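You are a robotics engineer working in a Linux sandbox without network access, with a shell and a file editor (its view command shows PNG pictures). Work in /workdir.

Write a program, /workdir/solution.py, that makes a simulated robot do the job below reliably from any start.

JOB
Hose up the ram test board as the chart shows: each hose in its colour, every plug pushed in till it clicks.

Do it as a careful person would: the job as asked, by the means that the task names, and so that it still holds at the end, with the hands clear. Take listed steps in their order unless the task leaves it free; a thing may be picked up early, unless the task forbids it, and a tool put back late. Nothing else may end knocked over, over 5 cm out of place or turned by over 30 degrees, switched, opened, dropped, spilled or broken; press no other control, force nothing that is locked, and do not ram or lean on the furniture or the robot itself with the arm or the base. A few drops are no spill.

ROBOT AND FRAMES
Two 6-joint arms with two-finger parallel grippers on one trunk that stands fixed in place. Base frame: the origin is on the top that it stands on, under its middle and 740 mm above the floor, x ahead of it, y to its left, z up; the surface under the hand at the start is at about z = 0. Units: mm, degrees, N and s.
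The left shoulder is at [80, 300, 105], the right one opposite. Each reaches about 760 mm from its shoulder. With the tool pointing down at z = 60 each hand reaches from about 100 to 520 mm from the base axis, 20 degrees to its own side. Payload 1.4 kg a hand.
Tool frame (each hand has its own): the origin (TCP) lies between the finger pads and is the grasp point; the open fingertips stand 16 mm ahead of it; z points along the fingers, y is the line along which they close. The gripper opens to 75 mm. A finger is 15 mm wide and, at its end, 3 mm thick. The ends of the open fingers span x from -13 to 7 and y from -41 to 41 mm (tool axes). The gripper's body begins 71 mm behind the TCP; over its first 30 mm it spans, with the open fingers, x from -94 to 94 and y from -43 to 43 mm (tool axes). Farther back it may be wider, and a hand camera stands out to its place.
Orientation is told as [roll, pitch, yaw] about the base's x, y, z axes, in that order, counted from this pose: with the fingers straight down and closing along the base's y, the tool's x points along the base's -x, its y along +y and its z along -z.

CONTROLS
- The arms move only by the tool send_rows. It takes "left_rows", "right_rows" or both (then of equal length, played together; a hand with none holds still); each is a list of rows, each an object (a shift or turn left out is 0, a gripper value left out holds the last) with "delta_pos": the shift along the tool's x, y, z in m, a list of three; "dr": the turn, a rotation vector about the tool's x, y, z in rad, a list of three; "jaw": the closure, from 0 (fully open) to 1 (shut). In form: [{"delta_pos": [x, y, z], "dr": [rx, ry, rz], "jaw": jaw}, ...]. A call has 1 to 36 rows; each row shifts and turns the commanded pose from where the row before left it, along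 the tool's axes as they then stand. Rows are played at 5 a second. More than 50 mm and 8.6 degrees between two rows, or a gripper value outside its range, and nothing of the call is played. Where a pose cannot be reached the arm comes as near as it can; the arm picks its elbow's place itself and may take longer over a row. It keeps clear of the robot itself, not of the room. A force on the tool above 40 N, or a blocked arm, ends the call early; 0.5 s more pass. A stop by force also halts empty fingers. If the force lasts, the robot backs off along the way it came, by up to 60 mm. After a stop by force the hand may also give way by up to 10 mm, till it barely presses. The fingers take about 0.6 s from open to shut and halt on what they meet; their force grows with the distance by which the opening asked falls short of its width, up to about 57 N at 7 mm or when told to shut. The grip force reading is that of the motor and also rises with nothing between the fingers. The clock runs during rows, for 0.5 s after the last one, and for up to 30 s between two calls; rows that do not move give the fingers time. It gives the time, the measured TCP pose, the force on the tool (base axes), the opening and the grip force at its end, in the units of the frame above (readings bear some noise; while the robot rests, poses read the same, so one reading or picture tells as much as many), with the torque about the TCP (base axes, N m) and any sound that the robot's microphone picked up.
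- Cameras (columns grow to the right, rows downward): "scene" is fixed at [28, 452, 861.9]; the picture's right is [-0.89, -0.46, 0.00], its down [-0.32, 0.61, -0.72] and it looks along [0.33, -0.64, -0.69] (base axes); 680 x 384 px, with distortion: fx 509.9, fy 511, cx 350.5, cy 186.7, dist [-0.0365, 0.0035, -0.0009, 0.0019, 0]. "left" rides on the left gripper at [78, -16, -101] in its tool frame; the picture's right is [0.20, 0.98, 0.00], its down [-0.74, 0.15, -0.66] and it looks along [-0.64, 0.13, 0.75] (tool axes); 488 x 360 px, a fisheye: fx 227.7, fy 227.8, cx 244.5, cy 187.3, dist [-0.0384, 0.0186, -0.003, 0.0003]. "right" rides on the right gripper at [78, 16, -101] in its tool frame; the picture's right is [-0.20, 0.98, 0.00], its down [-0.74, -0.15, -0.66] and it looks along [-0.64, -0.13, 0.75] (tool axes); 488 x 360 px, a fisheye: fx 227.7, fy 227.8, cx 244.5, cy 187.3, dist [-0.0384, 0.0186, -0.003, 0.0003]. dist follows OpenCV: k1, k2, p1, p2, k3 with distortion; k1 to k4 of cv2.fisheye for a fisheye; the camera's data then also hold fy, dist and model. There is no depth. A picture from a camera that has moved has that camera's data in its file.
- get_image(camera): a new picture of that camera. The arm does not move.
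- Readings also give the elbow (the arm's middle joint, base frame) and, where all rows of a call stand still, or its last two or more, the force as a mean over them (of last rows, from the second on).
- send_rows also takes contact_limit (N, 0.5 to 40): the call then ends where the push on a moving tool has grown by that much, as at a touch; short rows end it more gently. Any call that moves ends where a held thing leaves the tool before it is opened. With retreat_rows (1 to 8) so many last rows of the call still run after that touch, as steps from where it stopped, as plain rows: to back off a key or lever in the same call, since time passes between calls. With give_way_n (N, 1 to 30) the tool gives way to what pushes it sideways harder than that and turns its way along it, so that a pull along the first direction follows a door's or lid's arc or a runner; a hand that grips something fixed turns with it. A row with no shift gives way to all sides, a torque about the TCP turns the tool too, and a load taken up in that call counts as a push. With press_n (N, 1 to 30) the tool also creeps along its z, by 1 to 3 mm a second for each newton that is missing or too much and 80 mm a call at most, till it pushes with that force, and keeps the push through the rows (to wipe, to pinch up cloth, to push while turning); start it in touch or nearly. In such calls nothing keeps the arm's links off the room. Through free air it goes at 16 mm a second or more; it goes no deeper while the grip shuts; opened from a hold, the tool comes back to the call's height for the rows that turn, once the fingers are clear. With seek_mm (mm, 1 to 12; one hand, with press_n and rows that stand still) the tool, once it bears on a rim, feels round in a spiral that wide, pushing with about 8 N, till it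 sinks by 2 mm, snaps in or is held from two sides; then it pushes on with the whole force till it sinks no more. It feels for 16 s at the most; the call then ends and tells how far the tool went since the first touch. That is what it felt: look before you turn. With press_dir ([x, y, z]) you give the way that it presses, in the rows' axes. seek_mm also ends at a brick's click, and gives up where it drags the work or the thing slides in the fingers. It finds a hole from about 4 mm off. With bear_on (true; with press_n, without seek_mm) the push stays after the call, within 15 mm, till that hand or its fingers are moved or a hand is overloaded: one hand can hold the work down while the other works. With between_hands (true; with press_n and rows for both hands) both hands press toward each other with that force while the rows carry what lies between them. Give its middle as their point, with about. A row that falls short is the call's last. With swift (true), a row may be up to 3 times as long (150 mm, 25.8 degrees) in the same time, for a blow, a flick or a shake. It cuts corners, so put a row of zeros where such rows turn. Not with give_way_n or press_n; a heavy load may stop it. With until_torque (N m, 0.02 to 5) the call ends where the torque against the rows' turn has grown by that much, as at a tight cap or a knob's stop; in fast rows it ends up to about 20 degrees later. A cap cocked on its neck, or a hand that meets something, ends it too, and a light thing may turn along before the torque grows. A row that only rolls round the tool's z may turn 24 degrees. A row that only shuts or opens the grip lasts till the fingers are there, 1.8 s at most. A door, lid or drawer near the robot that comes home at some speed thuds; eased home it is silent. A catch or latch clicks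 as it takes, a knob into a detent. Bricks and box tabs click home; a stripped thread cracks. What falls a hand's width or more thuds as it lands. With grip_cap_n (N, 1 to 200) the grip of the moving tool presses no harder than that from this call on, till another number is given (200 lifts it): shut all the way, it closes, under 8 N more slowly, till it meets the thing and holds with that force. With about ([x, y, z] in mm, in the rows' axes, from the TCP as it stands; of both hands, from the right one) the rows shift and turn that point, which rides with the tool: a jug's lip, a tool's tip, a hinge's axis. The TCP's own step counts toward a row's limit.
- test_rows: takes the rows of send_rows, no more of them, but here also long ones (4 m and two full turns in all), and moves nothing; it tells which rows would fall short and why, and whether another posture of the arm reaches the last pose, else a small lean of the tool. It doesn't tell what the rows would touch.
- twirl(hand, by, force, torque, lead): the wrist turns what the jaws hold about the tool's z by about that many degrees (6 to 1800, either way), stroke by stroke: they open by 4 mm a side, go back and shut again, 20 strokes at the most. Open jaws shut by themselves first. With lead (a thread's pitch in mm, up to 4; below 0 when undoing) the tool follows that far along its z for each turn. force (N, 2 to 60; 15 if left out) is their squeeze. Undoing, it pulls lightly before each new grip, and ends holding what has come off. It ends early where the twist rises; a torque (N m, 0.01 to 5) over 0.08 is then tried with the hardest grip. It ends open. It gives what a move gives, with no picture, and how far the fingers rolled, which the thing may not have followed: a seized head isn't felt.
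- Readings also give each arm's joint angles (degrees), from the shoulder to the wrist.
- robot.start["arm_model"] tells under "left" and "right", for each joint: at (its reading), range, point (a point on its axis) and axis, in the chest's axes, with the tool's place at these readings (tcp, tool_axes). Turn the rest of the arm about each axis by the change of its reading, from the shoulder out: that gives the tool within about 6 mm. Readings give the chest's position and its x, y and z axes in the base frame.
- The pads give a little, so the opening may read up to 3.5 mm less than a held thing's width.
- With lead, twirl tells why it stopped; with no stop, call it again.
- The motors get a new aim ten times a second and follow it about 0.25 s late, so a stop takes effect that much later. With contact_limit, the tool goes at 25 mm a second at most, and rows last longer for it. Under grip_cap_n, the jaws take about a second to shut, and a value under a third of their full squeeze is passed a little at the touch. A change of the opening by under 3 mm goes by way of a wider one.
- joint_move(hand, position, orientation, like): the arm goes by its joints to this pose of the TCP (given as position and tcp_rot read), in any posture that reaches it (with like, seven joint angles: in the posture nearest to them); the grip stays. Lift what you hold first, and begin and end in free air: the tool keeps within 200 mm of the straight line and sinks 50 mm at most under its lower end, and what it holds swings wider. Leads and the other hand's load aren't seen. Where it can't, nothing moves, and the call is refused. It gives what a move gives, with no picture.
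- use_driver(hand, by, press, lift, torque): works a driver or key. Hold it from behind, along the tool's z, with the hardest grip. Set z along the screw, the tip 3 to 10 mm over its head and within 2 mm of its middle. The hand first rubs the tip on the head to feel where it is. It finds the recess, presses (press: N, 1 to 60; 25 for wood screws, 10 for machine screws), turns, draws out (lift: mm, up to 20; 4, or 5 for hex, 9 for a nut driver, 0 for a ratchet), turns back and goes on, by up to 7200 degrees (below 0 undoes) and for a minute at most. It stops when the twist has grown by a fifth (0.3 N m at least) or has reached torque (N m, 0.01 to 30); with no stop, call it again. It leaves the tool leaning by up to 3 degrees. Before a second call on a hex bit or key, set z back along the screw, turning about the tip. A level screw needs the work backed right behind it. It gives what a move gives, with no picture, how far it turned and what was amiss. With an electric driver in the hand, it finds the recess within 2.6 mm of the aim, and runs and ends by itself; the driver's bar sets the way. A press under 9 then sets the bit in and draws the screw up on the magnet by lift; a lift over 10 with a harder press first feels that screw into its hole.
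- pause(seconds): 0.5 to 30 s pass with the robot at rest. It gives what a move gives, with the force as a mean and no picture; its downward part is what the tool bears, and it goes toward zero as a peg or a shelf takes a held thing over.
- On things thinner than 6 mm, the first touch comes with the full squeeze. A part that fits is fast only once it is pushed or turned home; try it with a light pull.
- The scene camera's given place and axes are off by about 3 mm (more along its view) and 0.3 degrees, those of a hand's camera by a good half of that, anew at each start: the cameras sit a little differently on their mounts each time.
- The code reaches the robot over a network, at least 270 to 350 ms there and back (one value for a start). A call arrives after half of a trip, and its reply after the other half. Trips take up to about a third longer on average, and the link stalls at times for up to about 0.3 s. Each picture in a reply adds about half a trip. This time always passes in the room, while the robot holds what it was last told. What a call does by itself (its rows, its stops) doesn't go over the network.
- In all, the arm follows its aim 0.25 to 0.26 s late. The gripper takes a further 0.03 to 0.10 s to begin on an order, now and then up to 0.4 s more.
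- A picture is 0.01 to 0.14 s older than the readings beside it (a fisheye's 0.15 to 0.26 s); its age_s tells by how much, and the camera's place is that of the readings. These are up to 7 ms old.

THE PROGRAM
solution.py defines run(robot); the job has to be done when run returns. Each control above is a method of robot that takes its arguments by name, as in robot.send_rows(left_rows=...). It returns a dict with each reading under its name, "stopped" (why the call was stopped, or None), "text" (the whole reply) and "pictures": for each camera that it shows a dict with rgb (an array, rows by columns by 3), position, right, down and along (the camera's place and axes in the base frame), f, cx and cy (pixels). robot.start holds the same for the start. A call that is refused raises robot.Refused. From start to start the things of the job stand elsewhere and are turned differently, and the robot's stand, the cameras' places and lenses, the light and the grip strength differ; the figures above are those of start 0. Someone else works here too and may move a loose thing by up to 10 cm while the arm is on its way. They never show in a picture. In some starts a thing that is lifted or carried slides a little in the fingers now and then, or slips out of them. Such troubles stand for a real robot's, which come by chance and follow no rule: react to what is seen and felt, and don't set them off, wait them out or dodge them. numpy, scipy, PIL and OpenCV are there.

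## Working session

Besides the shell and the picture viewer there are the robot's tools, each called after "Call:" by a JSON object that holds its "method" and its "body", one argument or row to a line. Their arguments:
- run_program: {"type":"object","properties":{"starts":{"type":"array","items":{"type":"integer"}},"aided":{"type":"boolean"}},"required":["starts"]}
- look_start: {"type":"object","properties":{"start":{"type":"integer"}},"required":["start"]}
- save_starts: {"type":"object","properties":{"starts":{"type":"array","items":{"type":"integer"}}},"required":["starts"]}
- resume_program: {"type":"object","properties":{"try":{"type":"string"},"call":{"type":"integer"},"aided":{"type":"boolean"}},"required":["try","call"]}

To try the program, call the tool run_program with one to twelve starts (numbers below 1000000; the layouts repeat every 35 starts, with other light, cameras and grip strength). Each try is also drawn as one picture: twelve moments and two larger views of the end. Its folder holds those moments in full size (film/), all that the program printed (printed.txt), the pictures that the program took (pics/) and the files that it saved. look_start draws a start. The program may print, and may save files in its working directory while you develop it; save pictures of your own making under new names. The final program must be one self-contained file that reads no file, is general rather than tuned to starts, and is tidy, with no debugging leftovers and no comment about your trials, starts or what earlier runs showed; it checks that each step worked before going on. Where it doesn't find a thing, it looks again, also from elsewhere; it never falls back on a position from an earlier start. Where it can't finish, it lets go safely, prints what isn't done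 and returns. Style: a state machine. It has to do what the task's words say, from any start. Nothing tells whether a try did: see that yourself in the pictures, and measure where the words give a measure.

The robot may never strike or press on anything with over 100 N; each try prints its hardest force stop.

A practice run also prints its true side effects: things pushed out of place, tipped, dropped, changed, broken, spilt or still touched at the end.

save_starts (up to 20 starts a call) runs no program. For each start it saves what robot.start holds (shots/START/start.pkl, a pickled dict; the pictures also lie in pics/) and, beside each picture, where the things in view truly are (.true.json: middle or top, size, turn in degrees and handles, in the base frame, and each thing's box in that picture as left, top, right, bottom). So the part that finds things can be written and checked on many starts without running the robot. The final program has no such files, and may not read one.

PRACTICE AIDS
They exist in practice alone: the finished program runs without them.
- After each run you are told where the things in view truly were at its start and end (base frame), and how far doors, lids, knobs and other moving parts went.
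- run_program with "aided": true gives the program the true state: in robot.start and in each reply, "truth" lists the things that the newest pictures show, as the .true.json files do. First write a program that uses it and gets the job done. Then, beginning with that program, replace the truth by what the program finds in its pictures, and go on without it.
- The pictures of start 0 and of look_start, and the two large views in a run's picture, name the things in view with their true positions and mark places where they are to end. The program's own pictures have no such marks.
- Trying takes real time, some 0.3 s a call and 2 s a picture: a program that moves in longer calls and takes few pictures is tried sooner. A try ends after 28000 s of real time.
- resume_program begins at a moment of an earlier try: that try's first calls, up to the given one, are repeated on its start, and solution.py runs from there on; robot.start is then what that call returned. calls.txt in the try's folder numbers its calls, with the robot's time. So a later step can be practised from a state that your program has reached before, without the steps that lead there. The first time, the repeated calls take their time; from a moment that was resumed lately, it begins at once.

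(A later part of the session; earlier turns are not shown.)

```bash
cd /workdir; ls; wc -l lib/*.py exp/*.py; cat lib/00*.py 2>/dev/null; cat lib/10_geometry.py lib/30_room.py
```

```text
calib.pkl
dev.py
ed.py
exp
hv.py
k0.py
k1.py
k2.py
k3.py
lib
mk.sh
mk_all.sh
mock.py
mock_extra.py
mont.py
pics
ports0.py
q.py
q10.py
q2.py
q3.py
q4.py
q5.py
q6.py
q7.py
q8.py
q9.py
runs
shots
solution.py
src
start0
t1.py
t2.py
t3.py
t4.py
t5.py
t6.py
t7.py
t8.py
t9.py
topview.py
view
  245 lib/10_geometry.py
  126 lib/20_survey.py
  116 lib/30_room.py
  166 lib/35_plugs.py
  299 lib/40_rig.py
  449 lib/70_job.py
    4 lib/90_main.py
  108 exp/00_dev.py
   37 exp/e1.py
   56 exp/e2.py
   24 exp/e3.py
   23 exp/e4.py
    7 exp/e5.py
 1660 total
from functools import reduce

import cv2
import numpy as np
from scipy.sparse.csgraph import dijkstra
from scipy.spatial.transform import Rotation as Rot

# ---------------------------------------------------------------- geometry (mm, degrees); most of it works on stacks

UP = np.array([0.0, 0.0, 1.0])
TOOL_DOWN = np.diag([-1.0, 1.0, -1.0])
RANDOM = np.random.default_rng(0)


def about(axis, deg):
    """Rotation about the x, y or z axis (0, 1, 2)."""
    a, i, j = np.radians(deg), (axis + 1) % 3, (axis + 2) % 3
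    R = np.zeros(np.shape(a) + (3, 3))
    R[..., axis, axis] = 1
    R[..., i, i] = R[..., j, j] = np.cos(a)
    R[..., j, i], R[..., i, j] = np.sin(a), -np.sin(a)
    return R


def turn(vector):
    return cv2.Rodrigues(np.radians(np.asarray(vector, float)))[0]


def rotvec(R):
    return Rot.from_matrix(R).as_rotvec(degrees=True)


def pose(R, p):
    T = np.zeros(np.broadcast_shapes(np.shape(R)[:-2], np.shape(p)[:-1]) + (4, 4))
    T[..., :3, :3], T[..., :3, 3], T[..., 3, 3] = R, p, 1
    return T


def inv(T):
    R = np.swapaxes(T[..., :3, :3], -1, -2)
    return pose(R, -(R @ T[..., :3, 3:])[..., 0])


def apply(T, points):
    """Points given in the frame T; for a stack of frames, a list of points for each."""
    origin = T[:3, 3] if T.ndim == 2 else T[..., None, :3, 3]
    return np.asarray(points, float) @ np.swapaxes(T[..., :3, :3], -1, -2) + origin


def shifted(T, by):
    return pose(T[..., :3, :3], T[..., :3, 3] + by)


def backed(T, by):
    return shifted(T, -by * T[..., :3, 2])


def nudged(T, step):
    """T turned (first three numbers) and shifted (last three) along its own axes."""
    return T @ pose(turn(step[:3]), step[3:6])


def between(A, B, t):
    return pose(A[:3, :3] @ turn(t * rotvec(A[:3, :3].T @ B[:3, :3])), A[:3, 3] + t * (B[:3, 3] - A[:3, 3]))


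def gap(A, B):
    """Distance and angle between two poses."""
    cos = ((A[..., :3, :3] * B[..., :3, :3]).sum((-1, -2)) - 1) / 2
    return norm(A[..., :3, 3] - B[..., :3, 3]), np.degrees(np.arccos(np.clip(cos, -1, 1)))


def norm(v):
    return np.sqrt(dot(v, v))


def dot(a, b):
    return np.einsum('...i,...i', a, b)


def unit(v):
    v = np.asarray(v, float)
    return v / np.maximum(norm(v), 1e-9)[..., None]


def heading(v):
    return np.degrees(np.arctan2(v[..., 1], v[..., 0]))


def toward(deg):
    return about(2, deg)[..., 0]


def wrap(deg):
    return (deg + 180) % 360 - 180


def spread(low, high, n):
    return RANDOM.uniform(low, high, (n, *np.shape(low)))


def sphere(n):
    """Directions spread evenly all round."""
    z = np.linspace(-1, 1, n)[:, None]
    return toward(137.508 * np.arange(n)) * np.sqrt(1 - z * z) + z * UP


def facing(yaw, lean, roll=0.0):
    """Tool axes with the fingers leaning forward from straight down, toward the heading yaw."""
    return about(2, yaw) @ about(1, -lean) @ TOOL_DOWN @ about(2, roll)


def jacobian(f, x, step):
    y = f(x)
    return y, np.array([(f(x + step * e) - y) / step for e in np.eye(len(x))]).T


# ---------------------------------------------------------------- arm kinematics

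SIDE = {'left': -1.0, 'right': 1.0}
OTHER = {'left': 'right', 'right': 'left'}
LOW = np.array([-148.0, -88.0, 20.0, -88.0, 2.0, -118.0])
HIGH = np.array([173.0, 118.0, 175.0, 88.0, 178.0, 118.0])
UPPER_ARM, FOREARM, WRIST_LINK = 264.0, np.array([245.0, 0.0, 60.0]), 74.0
FLANGE = np.array([[0.0, 0.0, 1.0], [0.0, 1.0, 0.0], [-1.0, 0.0, 0.0]])
WRIST_TO_TCP = np.array([44.0, 0.0, 166.3])


def foot(hand):
    return np.array([60.0, -300.0 * SIDE[hand], 105.0])


def chain(hand, q):
    """The places of shoulder, elbow and the two wrist joints, their axes, and the tool's pose."""
    s, q = SIDE[hand], np.moveaxis(np.asarray(q, float), -1, 0)
    R = about(2, s * q[0])
    across, shoulder = R[..., 1], foot(hand) + 20 * R[..., 0]
    R = R @ about(1, q[1])
    elbow = shoulder + UPPER_ARM * R[..., 2]
    R = R @ about(1, q[2] - 90)
    bend = elbow + R @ FOREARM
    R = R @ about(1, q[3])
    wrist, swing = bend + WRIST_LINK * R[..., 0], -s * R[..., 2]
    R = R @ about(2, -s * (q[4] - 90)) @ about(0, s * q[5]) @ FLANGE
    return (np.stack([shoulder, elbow, bend, wrist], -2), np.stack([across, across, across, swing], -2),
            pose(R, wrist + R @ WRIST_TO_TCP))


def forward(hand, q):
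    return chain(hand, q)[2]


def inverse(hand, T):
    """Joint angles for a tool pose; where it is out of reach, the elbow's lies beyond its range."""
    s, R = SIDE[hand], T[..., :3, :3]
    wrist = T[..., :3, 3] - R @ WRIST_TO_TCP - foot(hand)
    base = heading(wrist)
    M = about(2, -base) @ R @ FLANGE.T
    swing = np.arcsin(np.clip(M[..., 1, 0], -1, 1))
    dip, roll = np.arctan2(-M[..., 2, 0], M[..., 0, 0]), np.arctan2(-M[..., 1, 2], M[..., 1, 1])
    r, z = norm(wrist[..., :2]) - 20 - WRIST_LINK * np.cos(dip), wrist[..., 2] + WRIST_LINK * np.sin(dip)
    a, b, d = UPPER_ARM, norm(FOREARM), np.hypot(r, z)
    lift = np.arctan2(r, z) - np.arccos(np.clip((a * a + d * d - b * b) / (2 * a * d), -1, 1))
    elbow = np.arccos(np.clip((d * d - a * a - b * b) / (2 * a * b), -1, 1)) + np.arctan2(FOREARM[2], FOREARM[0])
    return np.degrees(np.stack([s * np.radians(base), lift, elbow, dip - lift - elbow + np.pi / 2,
                                np.pi / 2 - s * swing, s * roll], -1))


def slack(q):
    """How far the joint nearest to an end of its range is from it."""
    return np.minimum(q - LOW, HIGH - q).min(-1)


def gravity_torques(hand, q):
    """Rough load (N m) on the four joints that gravity bends."""
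    joints, axes, T = chain(hand, q)
    shoulder, elbow, bend, wrist = np.moveaxis(joints, -2, 0)
    centres = np.stack([(shoulder + elbow) / 2, (elbow + bend) / 2, wrist, wrist + 10 * T[..., :3, 2],
                        wrist + T[..., :3, :3] @ [5, 0, 75]], -2)
    carried = np.triu(np.tile([1.4, 1.0, 0.45, 0.4, 0.7], (4, 1)))
    levers = carried @ centres - carried.sum(1)[:, None] * joints
    return 9.81e-3 * (levers[..., 0] * axes[..., 1] - levers[..., 1] * axes[..., 0])


# ---------------------------------------------------------------- cameras

class Picture:
    """A picture with its lens model; T is the camera's pose (right, down, along)."""

    def __init__(self, data):
        self.rgb = data['rgb']
        self.f, self.centre = np.array([data['f'], data['fy']]), np.array([data['cx'], data['cy']])
        self.k, self.fisheye = np.array(data['dist'], float), data['model'] == 'fisheye'
        u, _, vt = np.linalg.svd(np.array([data['right'], data['down'], data['along']], float).T)
        self.T = pose(u @ vt, data['position'])

    def project(self, points, T=None):
        T = self.T if T is None else T
        d, k = (np.asarray(points, float) - T[:3, 3]) @ T[:3, :3], self.k
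        x, y, z = d[..., 0], d[..., 1], d[..., 2]
        if self.fisheye:
            r = np.maximum(np.hypot(x, y), 1e-9)
            angle = np.arctan2(r, z)
            a2 = angle * angle
            g = angle * (1 + a2 * (k[0] + a2 * (k[1] + a2 * (k[2] + a2 * k[3])))) / r
            u, v = x * g, y * g
        else:
            z = np.maximum(z, 1e-3)
            a, b = x / z, y / z
            r2 = a * a + b * b
            g = 1 + r2 * (k[0] + r2 * (k[1] + r2 * k[4]))
            u = a * g + 2 * k[2] * a * b + k[3] * (r2 + 2 * a * a)
            v = b * g + k[2] * (r2 + 2 * b * b) + 2 * k[3] * a * b
        return np.stack([u, v], -1) * self.f + self.centre

    def rays(self, pixels):
        m, k = (np.asarray(pixels, float) - self.centre) / self.f, self.k
        if self.fisheye:
            r = np.maximum(norm(m), 1e-9)
            angle = r
            for _ in range(8):
                a2 = angle * angle
                angle = r / (1 + a2 * (k[0] + a2 * (k[1] + a2 * (k[2] + a2 * k[3]))))
            d = np.concatenate([m * (np.sin(angle) / r)[..., None], np.cos(angle)[..., None]], -1)
        else:
            m = cv2.undistortPoints(m.reshape(-1, 1, 2), np.eye(3), k).reshape(m.shape)
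            d = unit(np.concatenate([m, np.ones(m.shape[:-1] + (1,))], -1))
        return d @ self.T[:3, :3].T

    def on_level(self, pixels, z):
        """Where the rays through these pixels meet the level z."""
        d, eye = self.rays(pixels), self.T[:3, 3]
        return eye + d * ((z - eye[2]) / np.minimum(d[..., 2], -1e-3))[..., None]

    def sample(self, points, image=None, T=None):
        """The picture's values (or those of an image of its size) at a grid of points in the room."""
        uv = self.project(points, T).astype(np.float32)
        image = self.rgb.astype(np.float32) if image is None else image
        return cv2.remap(image, uv[..., 0], uv[..., 1], cv2.INTER_LINEAR)


def level_grid(centre, half_x, half_y, step):
    x, y = np.meshgrid(np.arange(-half_x, half_x + 1e-6, step), np.arange(-half_y, half_y + 1e-6, step), indexing='ij')
    return np.stack([x, y, np.zeros_like(x)], -1) + centre



# ---------------------------------------------------------------- shapes: hands, arms, hoses and what is in the way

HOSE_LENGTH, PLUG_LENGTH, PIN_LENGTH = 290.0, 42.0, 8.0
OPENING = 75.0

# Balls as x, y, z, radius and the room that they want; a finger's y counts from its pad.
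FINGER = np.array([[x, r - 0.5, z, r, room] for z, r, room, xs in (
    (14, 2, 2, (2, -8)), (4, 4.5, 3, (1, -9, -18)), (-12, 8.5, 5, (-3, -17, -30)), (-32, 13.5, 7, (-8, -28, -46)),
    (-48, 14, 9, (-10, -35, -58, -80))) for x in xs])
PALM = np.array([[x, y, -70, 19, 10] for x in (-14, -45, -77) for y in (-31, 0, 31)]
                + [[-44, 0, z, 30, 12] for z in (-105, -140)]
                + [[25, 5, -120, 11, 10], [55, 10, -115, 11, 10], [85, 16, -110, 18, 10]], float)
LINK_RADII = np.array([38, 35, 35, 40, 36, 36, 36, 40, 55, 42, 42, 42, 50, 50], float)
FINGERS, HAND, NEAR_LINKS = 2 * len(FINGER), 2 * len(FINGER) + len(PALM), 4

# Boxes in the board's frame, as two corners: its plate and blocks, then the wall and the neighbours.
BLOCKS = np.array([[[-97, -180, -50], [97, 180, 10]], [[29, -178, 0], [71, 178, 44]],
                   [[-81, -134, 0], [-39, 76, 44]], [[-39, -110, 0], [-12, 10, 38]], [[-88, 124, 0], [-35, 164, 44]]], float)
AROUND = np.array([[[325, -2000, 0], [900, 2000, 900]], [[-130, 540, 0], [900, 2000, 70]],
                   [[110, 480, 0], [900, 2000, 300]], [[-50, -2000, 0], [900, -500, 900]]], float)
CHART, CHART_SLOPE = np.array([[120, -218, -50], [400, 218, 270]], float), 0.45
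TRUNK = np.array([[0, 0, 20, 60], [0, 0, 55, 58], [0, 0, 90, 52]] + [[-0.3 * s, 0, 120 + s, 36] for s in range(0, 500, 35)])


def arm_balls(hand, q, opening):
    """Centres, radii and wanted room of the balls that stand for an arm, and its tool's pose."""
    joints, axes, T = chain(hand, q)
    shoulder, elbow, bend, wrist = np.moveaxis(joints, -2, 0)
    motor, base = -SIDE[hand] * axes[..., 3, :], foot(hand) + 0 * wrist
    crook = 45 * np.cross(unit(bend - elbow), axes[..., 0, :])
    links = [wrist, wrist + 35 * motor, wrist + 62 * motor, bend]
    links += [bend + t * (elbow - bend) + t * crook for t in (0.2, 0.4, 0.6, 0.8)]
    links += [elbow + t * (shoulder - elbow) for t in (0, 0.25, 0.5, 0.75)] + [base, base - 54 * UP]
    finger = FINGER + [0, opening / 2, 0, 0, 0]
    parts = np.concatenate([finger, finger * [1, -1, 1, 1, 1], PALM * [1, SIDE[hand], 1, 1, 1]])
    return (np.concatenate([apply(T, parts[:, :3]), np.stack(links, -2)], -2), np.r_[parts[:, 3], LINK_RADII],
            np.r_[parts[:, 4], np.full(len(links), 15.0)], T)


def box_distance(points, box):
    d = np.abs(points - box.mean(0)) - (box[1] - box[0]) / 2
    return norm(np.maximum(d, 0)) + np.minimum(np.maximum(np.maximum(d[..., 0], d[..., 1]), d[..., 2]), 0)


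def ball_distance(points, centres, radii):
    """From each point to the nearest of the balls."""
    a, b = points.astype(np.float32), centres.astype(np.float32)
    squares = dot(a, a)[..., None] + dot(b, b)[..., None, :] - 2 * a @ np.swapaxes(b, -1, -2)
    return (np.sqrt(np.maximum(squares, 0)) - np.asarray(radii, np.float32)).min(-1)


def along(plug, s):
    """The point on a plug's axis s behind its tip. A plug's pose has its origin at the tip and z toward the hose."""
    return plug[..., :3, 3] + s * plug[..., :3, 2]


def hanging(plug):
    """The tip of the far plug of a hose that dangles from this one, and points along that hose."""
    axis = plug[..., :3, 2]
    rise, rises = np.degrees(np.arcsin(np.clip(axis[..., 2], -1, 1))), [-90, -45, 0, 30, 60, 90]
    out = np.interp(rise, rises, [0, 58, 102, 118, 123, 118])[..., None] * toward(heading(axis))
    tip = along(plug, 21) + out - np.interp(rise, rises, [353, 338, 300, 266, 231, 198])[..., None] * UP
    knots = np.stack([along(plug, PLUG_LENGTH), along(plug, 130), tip + 220 * UP, tip], -2)
    t = np.linspace(0.15, 1, 14)[:, None]
    return tip, np.hstack([(1 - t) ** 3, 3 * t * (1 - t) ** 2, 3 * t * t * (1 - t), t ** 3]) @ knots


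def arch(a, b):
    """Points along a hose that stands between the ports at a and b."""
    t = np.linspace(0, np.pi, 25)[:, None]
    height = 2 * HOSE_LENGTH / np.pi - norm(b - a) / 2 - 4
    return (a + b) / 2 + np.cos(t) * (a - b) / 2 + UP * (PLUG_LENGTH - PIN_LENGTH + height * np.sin(t))


class Room:
    """The things that stand still: table, board, chart, the robot's trunk and the hoses that are in."""

    def __init__(self, survey):
        self.survey, self.chart = survey, CHART * [1, 3, 1]
        self.links, self.free = [], np.ones(len(PORTS), bool)

    def board_found(self):
        self.chart = CHART

    def occupy(self, port, taken=True):
        self.free[list(PORTS).index(port)] = not taken

    def to_chart(self, points):
        p = apply(inv(self.survey.board()), points)
        return 0.91 * box_distance(p - CHART_SLOPE * p[..., 2:] * [1, 0, 0], self.chart)

    def hard(self, points):
        """Distance from the nearest hard thing."""
        p, d = apply(inv(self.survey.board()), points), self.to_chart(points)
        for box in (*BLOCKS, *AROUND):
            d = np.minimum(d, box_distance(p, box))
        d = np.minimum(np.minimum(d, points[..., 2]), ball_distance(points, TRUNK[:, :3], TRUNK[:, 3]))
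        if not self.free.all():
            plugs = PORT_POINTS[~self.free][:, None] + np.outer([7, 17, 27], UP)
            d = np.minimum(d, ball_distance(p, plugs.reshape(-1, 3), 7.5))
        return d

    def arches(self):
        return np.reshape([arch(*map(self.survey.port, link)) for link in self.links], (-1, 3))

    def soft(self, points):
        """Distance from the nearest hose that is in."""
        return ball_distance(points, self.arches(), 4.0) if self.links else np.full(points.shape[:-1], 999.0)

    def cuts(self, points, ends, balls):
        """Whether the lines from near these points to their ends pass through a hard thing or one of the balls."""
        line = (points + 18 * unit(ends - points))[..., None, :]
        line = line + np.linspace(0, 1, 30)[:, None] ** 1.5 * (ends[..., None, :] - line)
        return (np.minimum(ball_distance(line, *balls), np.where(line[..., 2] > 12, self.hard(line), 9)) < 1).any(-1)
```

```bash
cd /workdir; cat lib/35_plugs.py
```

```text
# ---------------------------------------------------------------- seeing plugs

WOOD = np.array([165.0, 130.0, 90.0])
SLEEVE_MIDDLE = 31.0


def wood_colour(rgb):
    """The middle colour of the bench top in a picture, if it shows enough of it."""
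    pixels = rgb[::3, ::3].reshape(-1, 3).astype(float)
    r, g, b = pixels.T
    wood = pixels[(g > 60) & (r > 1.03 * g) & (r < 1.55 * g) & (b < 0.85 * g) & (b > 0.45 * g)]
    return np.median(wood, 0) if len(wood) > 0.08 * len(pixels) else None


def shares(rgb):
    """For each hose colour, and for bare metal, how much each pixel of a balanced picture belongs to it."""
    r, g, b = rgb.astype(np.float32).transpose(2, 0, 1)
    top = np.maximum(np.maximum(r, g), b) + 1
    around = cv2.morphologyEx(cv2.blur(top, (3, 3)), cv2.MORPH_CLOSE, cv2.getStructuringElement(cv2.MORPH_ELLIPSE, (35, 35)))
    warmth = (r - b) / (r + b + 20)
    orange = np.clip(((r - g) / (r + g + 20) - 0.15) / 0.14, 0, 1)
    blue = np.clip((0.02 - warmth) / 0.24, 0, 1)
    dark = np.clip((np.log(np.minimum(around, 170) / top) - 0.2) / 0.4, 0, 1)
    black = dark * np.clip((0.245 - warmth) / 0.09, 0, 1) * (1 - cv2.dilate(np.maximum(blue, orange), np.ones((3, 3))))
    metal = np.clip((0.26 - np.abs(warmth)) / 0.13, 0, 1) * np.clip((top - 65) / 35, 0, 1)
    return {'orange': orange, 'blue': blue, 'black': black, 'metal': metal}


def patch(lengths, widths, radius=0.0):
    """Points on a plug: behind its tip, to its side, and toward the eye, as far as they lie on a round of that radius."""
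    return np.array([[s, u, np.sqrt(max(radius ** 2 - u ** 2, 0))] for s in lengths for u in widths])


# Pairs of patches, in the hose's colour and beside it: both sides of the sleeve, both of the hose, and the sleeve's end.
PATCHES = [patch(lengths, side * np.array(widths))
           for lengths, pair in (((26, 29, 32, 35), ((2.5, 4.2, 5.5), (7.5, 9.0))), ((45, 50, 55, 60, 65), ((0.5, 2.0), (4.0, 5.6))))
           for side in (1, -1) for widths in pair]
PATCHES += [patch((23.1, 24.8), (-4, -1.3, 1.3, 4), 6.5), patch((20.9, 19.2), (-4, -1.3, 1.3, 4), 7.0)]
PATCH_POINTS = np.concatenate(PATCHES) - [SLEEVE_MIDDLE, 0, 0]
PATCH_MEANS = np.repeat(np.diag([1 / len(p) for p in PATCHES]), [len(p) for p in PATCHES], 0)
METAL_POINTS = np.concatenate([patch((3, 7), (0,), 2.2), patch((13, 16, 19), (-2.5, 2.5), 7.0)]) - [SLEEVE_MIDDLE, 0, 0]


def features(picture, colour, centres, axes):
    """For plugs with their sleeves at these centres: the contrast of each pair of patches, and the metal's showing."""
    side = unit(np.cross(axes, picture.T[:3, 3] - centres))
    frames = np.stack([axes, side, np.cross(side, axes)], 1)
    own = picture.sample(centres[:, None] + PATCH_POINTS @ frames, picture.shares[colour]) @ PATCH_MEANS
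    metal = picture.sample(centres[:, None] + METAL_POINTS @ frames, picture.shares['metal']).mean(1)
    return np.column_stack([own[:, ::2] - own[:, 1::2], np.minimum(metal / 0.5, 1)])


def likeness(pictures, colour, centres, axes):
    """Near 1 for a plug that shows well in all the pictures, and about a half or less where there is none."""
    parts = np.concatenate([[features(p, colour, centres[i:i + 4000], axes[i:i + 4000]) for p in pictures]
                            for i in range(0, len(centres), 4000)], 1)
    parts = (parts + np.sqrt(parts * parts + 0.04)) / 2
    return np.exp((np.log(parts) @ [0.2, 0.2, 0.11, 0.11, 0.2, 0.18]).mean(0))


def plug_pose(centre, axis):
    side = unit(np.cross(UP + [1e-6, 0, 0], axis))
    return pose(np.column_stack([np.cross(side, axis), side, axis]), centre - SLEEVE_MIDDLE * axis)


def score_of(pictures, colour, plug):
    return likeness(pictures, colour, along(plug, SLEEVE_MIDDLE)[None], plug[None, :3, 2])[0]


def refine(pictures, colour, plug, level=False):
    """The best pose near this one, by a shrinking random search; a level plug keeps its height."""
    freedom = np.array([1, 1, 0 if level else 1])
    mean, root = np.r_[along(plug, SLEEVE_MIDDLE), plug[:3, 2]], np.diag(np.r_[3.0 * freedom, 0.15 * freedom])
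    for _ in range(10):
        tries = mean + RANDOM.normal(size=(300, 6)) @ root.T
        tries[:, 3:] = unit(tries[:, 3:])
        best = tries[np.argsort(-likeness(pictures, colour, tries[:, :3], tries[:, 3:]))[:40]]
        mean = best.mean(0)
        root = np.linalg.cholesky(np.cov(best.T) + 0.15 * root @ root.T + 1e-9 * np.eye(6))
    return plug_pose(mean[:3], unit(mean[3:]))


def find_plugs(pictures, colour, points, axes, count, level=False):
    """Scores and poses of plugs with their sleeve near one of the points and their hose along one of the axes."""
    def filled(offsets):
        return np.min([np.concatenate([p.sample(part[:, None] + offsets @ p.T[:3, :3].T, p.shares[colour]).mean(1)
                                       for part in np.array_split(points, len(points) // 30000 + 1)])
                       for p in pictures], 0) if len(points) else np.zeros(0)

    points = points[filled(np.zeros((1, 3))) > 0.4]
    ring = toward(np.arange(0, 360, 45))
    blob = filled(4 * ring) - 0.6 * filled(14 * ring)
    points = points[np.argsort(-blob)[:min(600, (blob > 0.25).sum())]]
    if not len(points):
        return []
    scores = likeness(pictures, colour, np.repeat(points, len(axes), 0), np.tile(axes, (len(points), 1)))
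    scores, found = scores.reshape(len(points), -1), []
    while len(found) < count and scores.max() > 0.25:
        i, j = np.unravel_index(scores.argmax(), scores.shape)
        plug = refine(pictures, colour, plug_pose(points[i], axes[j]), level)
        found.append((score_of(pictures, colour, plug), plug))
        scores[(norm(points - points[i]) < 8) | (norm(points - along(plug, SLEEVE_MIDDLE)) < 14)] = 0
    return sorted(found, key=lambda item: -item[0])


def clutter(picture, plug):
    """How much of the places for the fingers, on both sides of a lying plug, is taken by hoses."""
    places = apply(plug, [[4, side * y, s] for side in (1, -1) for y in (11, 14, 17) for s in (16, 21, 26, 31)])
    return sum(picture.sample(places[None], picture.shares[colour]).mean() for colour in ('orange', 'blue', 'black'))


def hidden(picture, points, room):
    """Whether each point lies outside the picture, or behind something."""
    eye, off = picture.T[:3, 3], picture.project(points) - picture.centre
    outside = (norm(off) > 0.485 * picture.rgb.shape[1]) | (off[..., 1] < 3 - picture.centre[1])
    centres, radii = (np.concatenate(parts) for parts in zip(*picture.arms))
    far = norm(centres - eye) > radii + 25
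    return outside | room.cuts(points, eye + 0 * points, (centres[far], radii[far]))


# ---------------------------------------------------------------- holding plugs

BITE, HOVER = 26.0, 55.0
SLANTS = np.arange(52.0, 64.1, 2.0)  # at others, the hand's body meets the hose or its camera the table
HEADINGS = np.arange(-180.0, 180.0, 5.0)


def grip_at(slant, depth=7.0):
    """A plug's pose in the tool's frame. When the plug stands upright, the fingers lean by slant from straight down."""
    R = np.swapaxes(facing(0, slant), -1, -2)
    return pose(R, np.array([-5, 0, depth]) - BITE * R[..., 2])


def squeezed(grip):
    """The pose that a plug between the open fingers takes when they shut."""
    R = facing(0, slant_of(grip)).T
    return pose(R, along(grip, BITE) * [1, 0, 1] - BITE * R[:, 2])


def slant_of(grip):
    return np.degrees(np.arctan2(-grip[..., 0, 2], -grip[..., 2, 2]))


def holding(plugs, headings, grip):
    """Tool poses that hold plugs with this grip, turned about the plugs' axes."""
    return plugs @ pose(about(2, headings), np.zeros(3)) @ inv(grip)


def approaches(plug, headings, slants, depth, upright=0.0):
    """Tool poses on the way to a plug: hovering, close to it, and round it. Upright eases the slant farther off."""
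    ease = np.clip(90 * np.sign(slants) - slants, -upright, upright)
    return np.stack([backed(holding(plug, headings, grip_at(slants + ease, depth)), HOVER),
                     holding(plug, headings, grip_at(slants + ease / 4, depth) @ pose(np.eye(3), np.multiply.outer(
                         np.sign(slants), [20, 0, 0]))),
                     holding(plug, headings, grip_at(slants, depth))], -3)


def twist(plugs, far_headings, finals, span):
    """By how much a hose ends up twisted that hangs from these plugs and is taken by its far plug at these headings.

    Finals are the headings that the near and the far plug end with, and span that of the way between their ports."""
    start = heading(plugs[..., :3, 2])
    across = (toward(start + 90)[..., None, :] @ plugs[..., :3, :3])[..., 0, :]
    return wrap(finals[0] + heading(across) - start - 90) + wrap(finals[1] - far_headings) - 2 * wrap(span - start)
```

```bash
cd /workdir; cat lib/40_rig.py
```

```text
# ---------------------------------------------------------------- moving the arms

SHAKE = np.outer([1, -1, 0.7, -0.7, 0.45, -0.45, 0.2, 0], [0.7, 0.8, 0.8, 1.0, 1.0, 1.2])
REST = np.array([-35.0, -30.0, 125.0, 45.0, 90.0, 0.0])
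LEVERS = np.array([1, 1, 0.8, 0.6, 0.5, 0.4])
HOSE_GRIP, PLUG_GRIP, MORE_THAN_PLUG = 2.0, 10.0, 17.8


class Setback(Exception):
    """A step could not be planned, or did not do what it should."""


def effort(hand, a, b):
    """How many rows at full speed it takes from the joint angles a to b, if these are near each other."""
    distance, angle = gap(forward(hand, a), forward(hand, b))
    return np.maximum(np.maximum(distance / 42, angle / 7.5), np.abs(b - a).max(-1) / 11)


def timed(knots, pace=1.0, ramp=2):
    """Each hand's joint angles, row by row, along its knots; the speed rises and falls smoothly over ramp rows."""
    knots = {hand: np.concatenate([np.linspace(a, b, 8, endpoint=False) for a, b in zip(k, k[1:])] + [k[-1:]])
             for hand, k in knots.items()}
    ends = np.cumsum(np.r_[0, np.max([effort(hand, k[:-1], k[1:]) for hand, k in knots.items()], 0) + 1e-6])
    count = int(np.ceil(max(ends[-1] + ramp, min(ends[-1] / pace + ramp, 36), 2 * ramp)))
    t = np.arange(count) + 0.5
    s = np.cumsum(np.sin(np.pi / 2 * np.minimum(np.minimum(t, count - t) / ramp, 1)) ** 2)
    return {hand: np.array([np.interp(s / s[-1], ends / ends[-1], joint) for joint in k.T]).T for hand, k in knots.items()}


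class Arm:
    """One arm, addressed in true joint angles and poses: the survey's errors are taken off each command."""

    def __init__(self, rig, hand):
        self.rig, self.hand = rig, hand
        self.aim = self.joints()
        self.doubt = 25.0
        self.grip, self.sure = None, True
        self.resting = False
        self.barred = np.full((1, 6), 999.0)

    def reading(self, name):
        return self.rig.state[f'{self.hand}_{name}']

    def joints(self):
        return np.delete(self.reading('joint angles'), 2)

    def true(self, q):
        return q + self.rig.survey.error(self.hand, q)

    def goal(self):
        """The true joint angles that the arm is told to hold."""
        return self.true(self.aim)

    def tool(self):
        return forward(self.hand, self.true(self.joints()))

    def rows(self, path):
        """The rows that lead through these true joint angles, and the commanded angles after each."""
        aims = path - self.rig.survey.error(self.hand, path - self.rig.survey.error(self.hand, path))
        poses = forward(self.hand, np.vstack([self.aim, aims]))
        return [{'delta_pos': (D[:3, 3] / 1000).tolist(), 'dr': np.radians(rotvec(D[:3, :3])).tolist()}
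                for D in inv(poses[:-1]) @ poses[1:]], aims

    def move(self, *poses, pace=1.0, ramp=2, shake=0.0, **options):
        """A straight move through the poses; a dying shake at its end works the joints through their friction."""
        poses = [forward(self.hand, self.goal()), *poses]
        knots = inverse(self.hand, np.array([poses[0]] + [between(a, b, t) for a, b in zip(poses, poses[1:])
                                                          for t in (1 / 3, 2 / 3, 1)]))
        if slack(knots[1:]).min() < min(-1, slack(knots[0]) - 1):
            raise Setback('a pose is out of reach')
        path = timed({self.hand: knots}, pace, ramp)[self.hand]
        self.rig.play({self.hand: np.vstack([path, path[-1] + shake * SHAKE]) if shake else path}, **options)

    def settle(self, tool, **options):
        """Goes to a pose as exactly as the joints allow; returns by how much the command has to lie off it."""
        bias = np.zeros(3)
        for attempt in range(3):
            self.move(shifted(tool, bias), pace=0.5, shake=0.7 if attempt else 1.0, **options)
            miss = tool[:3, 3] - self.tool()[:3, 3]
            if norm(miss) < 1.3 or attempt == 2:
                break
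            bias += 0.7 * miss
        return bias

    def jaws(self, opening):
        """Opens the fingers so wide, or shuts them; returns the opening that they come to."""
        if opening:
            self.grip = None
        self.rig.play({self.hand: np.tile(self.goal(), (3, 1))}, opening=opening)
        return self.reading('opening')

    def press(self, direction, force, radius):
        """Feels for the hole under the held plug and pushes it in; tells whether it clicked."""
        reply = self.rig.take(self.rig.robot.send_rows(
            **{f'{self.hand}_rows': [{}] * 3}, press_n=force, seek_mm=radius,
            press_dir=(direction @ forward(self.hand, self.goal())[:3, :3]).tolist()))
        self.aim = self.joints()
        return 'snap' in str(reply.get('heard'))


class Rig:
    """The robot's two arms and their cameras, with the means to plan their moves."""

    def __init__(self, robot):
        self.robot, self.state = robot, robot.start
        self.arms = {hand: Arm(self, hand) for hand in SIDE}
        self.survey = Survey({hand: inv(forward(hand, arm.joints())) @ Picture(robot.start['pictures'][hand]).T
                              for hand, arm in self.arms.items()})
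        self.room = Room(self.survey)
        self.woods = {hand: [] for hand in SIDE}
        self.dangling, self.drift = None, np.zeros(3)
        self.anchor = None

    def take(self, reply):
        self.state = reply
        return reply

    def check_grips(self):
        for hand, arm in self.arms.items():
            if arm.grip is not None and arm.reading('opening') < HOSE_GRIP:
                arm.grip = None
                raise Setback(f'the plug has slipped from the {hand} hand')
            if arm.grip is not None and arm.reading('opening') < PLUG_GRIP and arm.sure:
                arm.grip, arm.sure = backed(arm.grip, 25), False
                raise Setback(f'the plug has slid through the {hand} hand')

    def play(self, paths, opening=None, **options):
        """Plays paths of true joint angles together."""
        plans = {hand: self.arms[hand].rows(path) for hand, path in paths.items()}
        if opening is not None:
            for rows, _ in plans.values():
                rows[0]['jaw'] = float(1 - opening / OPENING)
        for i in range(0, min(map(len, paths.values())), 36):
            reply = self.take(self.robot.send_rows(
                **{f'{hand}_rows': rows[i:i + 36] for hand, (rows, _) in plans.items()}, **options))
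            barred = [hand for hand in paths if any(key.startswith(f'{hand} hand out of reach') for key in reply)]
            stopped = reply['stopped'] or barred
            for hand, (_, aims) in plans.items():
                arm = self.arms[hand]
                arm.aim, arm.resting = arm.joints() if stopped else aims[i:i + 36][-1], False
                if hand in barred:
                    arm.barred = np.vstack([arm.barred, arm.goal()])
            self.check_grips()
            if stopped:
                raise Setback('a move was cut short')

    def pause(self, seconds):
        self.take(self.robot.pause(seconds=seconds))
        self.check_grips()

    def look(self, hand, reach=12):
        """A new picture from a hand, with the best estimate of its true pose."""
        picture = Picture(self.robot.get_image(camera=hand)['pictures'][hand])
        picture.hand, picture.q = hand, inverse(hand, picture.T @ inv(self.survey.mounts[hand]))
        picture.ports = self.survey.learn(hand, picture.q, picture, self.room.free, reach)
        self.woods[hand] += [wood for wood in [wood_colour(picture.rgb)] if wood is not None]
        picture.shares = shares(picture.rgb * (WOOD / np.median(self.woods[hand] or [WOOD], 0)))
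        picture.arms = [arm_balls(h, arm.true(arm.joints()), arm.reading('opening'))[:2] for h, arm in self.arms.items()]
        return picture

    def crowding(self, joints, extra=0.0, opening=None, reaching=False, alone=False):
        """How tight these stacks of joint angles are, by hand: 0 is roomy, and at 1 something touches.

        A hand that is reaching may touch the hanging hose; one that is alone minds neither that nor the other arm."""
        worst, shapes, ends = 0.0, {}, []
        for hand, arm in self.arms.items():
            width = opening if hand in joints and opening and arm.grip is None else arm.reading('opening')
            shapes[hand] = arm_balls(hand, joints.get(hand, arm.goal()), width)
            if arm.grip is not None:
                ends.append(shapes[hand][3] @ arm.grip)
        for hand, q in joints.items():
            (centres, radii, room, _), (others, other_radii, _, _) = shapes[hand], shapes[OTHER[hand]]
            room = room + extra + self.arms[hand].doubt
            moving, size = centres[..., :-2, :], radii[:-2]
            own = ball_distance(centres[..., :HAND, :], centres[..., HAND + NEAR_LINKS + 1:, :], radii[HAND + NEAR_LINKS + 1:])
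            tight = [1 - (self.room.hard(moving) - size) / room[:-2], (55 - own + radii[:HAND]) / 23,
                     0.9 - norm((q[..., None, :] - self.arms[hand].barred) * LEVERS) / 25]
            if not alone:
                tight.append(1 - (ball_distance(moving, others, other_radii) - size - 8) / (room[:-2] + 10))
            pushed = np.maximum(8 + extra - self.room.soft(moving) + size, 0).sum(-1)
            yielding = (0.62 + extra / 40) * pushed / (pushed + 20 + 2 * extra)
            worst = reduce(np.maximum, [t.max(-1) for t in tight] + [(10 - slack(q)) / 8, yielding], worst)
        if alone:
            return worst
        if self.anchor:
            ends.append(pose(np.eye(3), self.survey.port(self.anchor) - PIN_LENGTH * UP))
        if len(ends) == 2:
            worst = np.maximum(worst, (norm(along(ends[0], 77) - along(ends[1], 77)) - 200) / 60)
        elif self.dangling and ends:
            hose = hanging(ends[0])[1]
            hose = hose + np.linspace(0, 1, hose.shape[-2])[:, None] * self.drift
            (mine, my_radii, _, _), (others, other_radii, _, _) = shapes[self.dangling], shapes[OTHER[self.dangling]]
            d = reduce(np.minimum, [self.room.hard(hose), self.room.soft(hose),
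                                    ball_distance(hose, mine[..., FINGERS:, :], my_radii[FINGERS:]) + 20,
                                    np.inf if reaching else ball_distance(hose, others, other_radii)])
            worst = reduce(np.maximum, [worst, 1 - (d.min(-1) + 10) / 50, (ends[0][..., 2, 2] - 0.9) / 0.12])
        return worst

    def choose(self, poses, cost, limit=0.7, **options):
        """The index of the cheapest candidate with room. Poses go by hand, candidate and the steps of a candidate."""
        joints = {hand: inverse(hand, T.reshape(len(cost), -1, 4, 4)) for hand, T in poses.items()}
        order = np.flatnonzero(np.min([slack(q).min(1) for q in joints.values()], 0) > 10 - 8 * limit)
        order, best, lowest = order[np.argsort(cost[order])], None, np.inf
        for i in range(0, len(order), 60):
            part = order[i:i + 60]
            if cost[part[0]] >= lowest:
                break
            tight = self.crowding({hand: q[part] for hand, q in joints.items()}, **options).max(1)
            total = np.where(tight < limit, cost[part] + 10 * tight ** 2, np.inf)
            if total.min() < lowest:
                best, lowest = part[total.argmin()], total.min()
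        return best, lowest

    def route(self, goals):
        """Waypoints from the present joint angles to the goals: the best way through a lazily checked random roadmap."""
        hands = list(goals)
        ends = np.array([[self.arms[h].goal() for h in hands], [goals[h] for h in hands]])

        def tight(nodes, extra=15.0):
            return self.crowding({h: nodes[:, i] for i, h in enumerate(hands)}, extra)

        def line(i, j):
            return np.linspace(nodes[i], nodes[j], int(lengths[i, j] / 2) + 3)

        escapes = [[inverse(h, shifted(backed(T, back), rise * UP)) for h, T in zip(hands, map(forward, hands, end))]
                   for end in ends for rise, back in ((50, 0), (110, 0), (0, 70), (70, 70), (150, 70))]
        noise = RANDOM.normal([0, -8, -5, 0, 0, 0], [15, 15, 20, 25, 20, 20], (500, len(hands), 6))
        nodes = np.concatenate([escapes, ends[0] + spread(-0.1, 1.1, 500)[:, None, None] * (ends[1] - ends[0])
                                + noise * spread(0.2, 1.3, 500)[:, None, None]])
        nodes = np.concatenate([ends, nodes[np.argsort(np.maximum(tight(nodes), 0.4), kind='stable')[:45]]])
        lengths = norm(((nodes[:, None] - nodes) * LEVERS).reshape(len(nodes), len(nodes), -1))
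        costs, checked = lengths + 25, set()
        while True:
            before = dijkstra(costs, indices=1, return_predecessors=True)[1]
            way = [0]
            while way[-1] != 1:
                way.append(before[way[-1]])
            fresh = [edge for edge in zip(way, way[1:]) if edge not in checked]
            if not fresh:
                break
            for i, j in fresh:
                costs[i, j] = costs[j, i] = costs[i, j] + 500 * (tight(line(i, j)) ** 6).sum()
                checked |= {(i, j), (j, i)}
        if max(tight(line(i, j), 0).max() for i, j in zip(way, way[1:])) > max(1, tight(ends, 0).max() + 0.2):
            raise Setback('there is no free way for the arm')
        return [dict(zip(hands, nodes[i])) for i in way]

    def travel(self, goals, shake=0.0, opening=None):
        """Takes the arms to true joint angles, round whatever is in the way, and gently if they hold a hose."""
        way = self.route(goals)
        loaded = any(self.arms[hand].grip is not None for hand in goals)
        legs = [timed({hand: np.array([a[hand], b[hand]]) for hand in goals}, *((0.7, 9) if loaded else (1.0, 2)))
                for a, b in zip(way, way[1:])]
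        if shake:
            legs.append({hand: q + shake * SHAKE for hand, q in goals.items()})
        while legs:
            paths = legs.pop(0)
            while legs and sum(len(p[hand]) for hand in list(goals)[:1] for p in (paths, legs[0])) <= 36:
                paths = {hand: np.vstack([paths[hand], more]) for hand, more in legs.pop(0).items()}
            self.play(paths, opening)

    def rest(self, hand):
        """Folds an arm out of the other one's way."""
        if not self.arms[hand].resting:
            joints = REST + spread(-1, 1, 3000).reshape(-1, 6) * [50, 35, 35, 35, 0, 0]
            best, _ = self.choose({hand: forward(hand, joints)}, norm(joints - REST) / 25, limit=1.0, extra=15.0)
            if best is None:
                raise Setback('there is no place to rest')
            self.travel({hand: joints[best]})
            self.arms[hand].resting = True

    def viewpoints(self, hand, targets, near, far, count=4000):
        """Random tool poses within reach that show one of the targets, and their cameras' poses."""
        R = facing(spread(-150, 150, count), spread(-30, 75, count), spread(-40, 40, count))
        sight = (R @ unit(spread([-0.45, -0.35, 1], [-0.1, 0.35, 1], count))[..., None])[..., 0]
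        eyes = RANDOM.choice(np.atleast_2d(targets), count) - sight * spread(near, far, count)[:, None]
        tools = pose(R, eyes - R @ self.survey.mount(hand)[:3, 3])
        tools = tools[slack(inverse(hand, tools)) > 8]
        return tools, tools @ self.survey.mount(hand)

    def shows(self, hand, cameras, points):
        """Which of the points lie in each camera's picture, clear of its hand."""
        d = unit(apply(inv(cameras), points))
        in_tool = d @ self.survey.mount(hand)[:3, :3].T
        return (d[..., 2] > 0.56) & (d[..., 1] > -0.95 * d[..., 2]) & (-in_tool[..., 0] < 0.6 * in_tool[..., 2])

    def detour(self, hand, tools):
        """A cost for the way from here to each of these poses."""
        return norm((inverse(hand, tools) - self.arms[hand].goal()) * LEVERS) / 100

    def view(self, hand, tools, cost, reach=12, shake=0.0):
        """A picture from the best of these tool poses."""
        best, _ = self.choose({hand: tools}, cost + self.detour(hand, tools), limit=0.5, extra=8.0)
        if best is None:
            raise Setback('there is no place to look from')
        self.travel({hand: inverse(hand, tools[best])}, shake)
        return self.look(hand, reach)
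```

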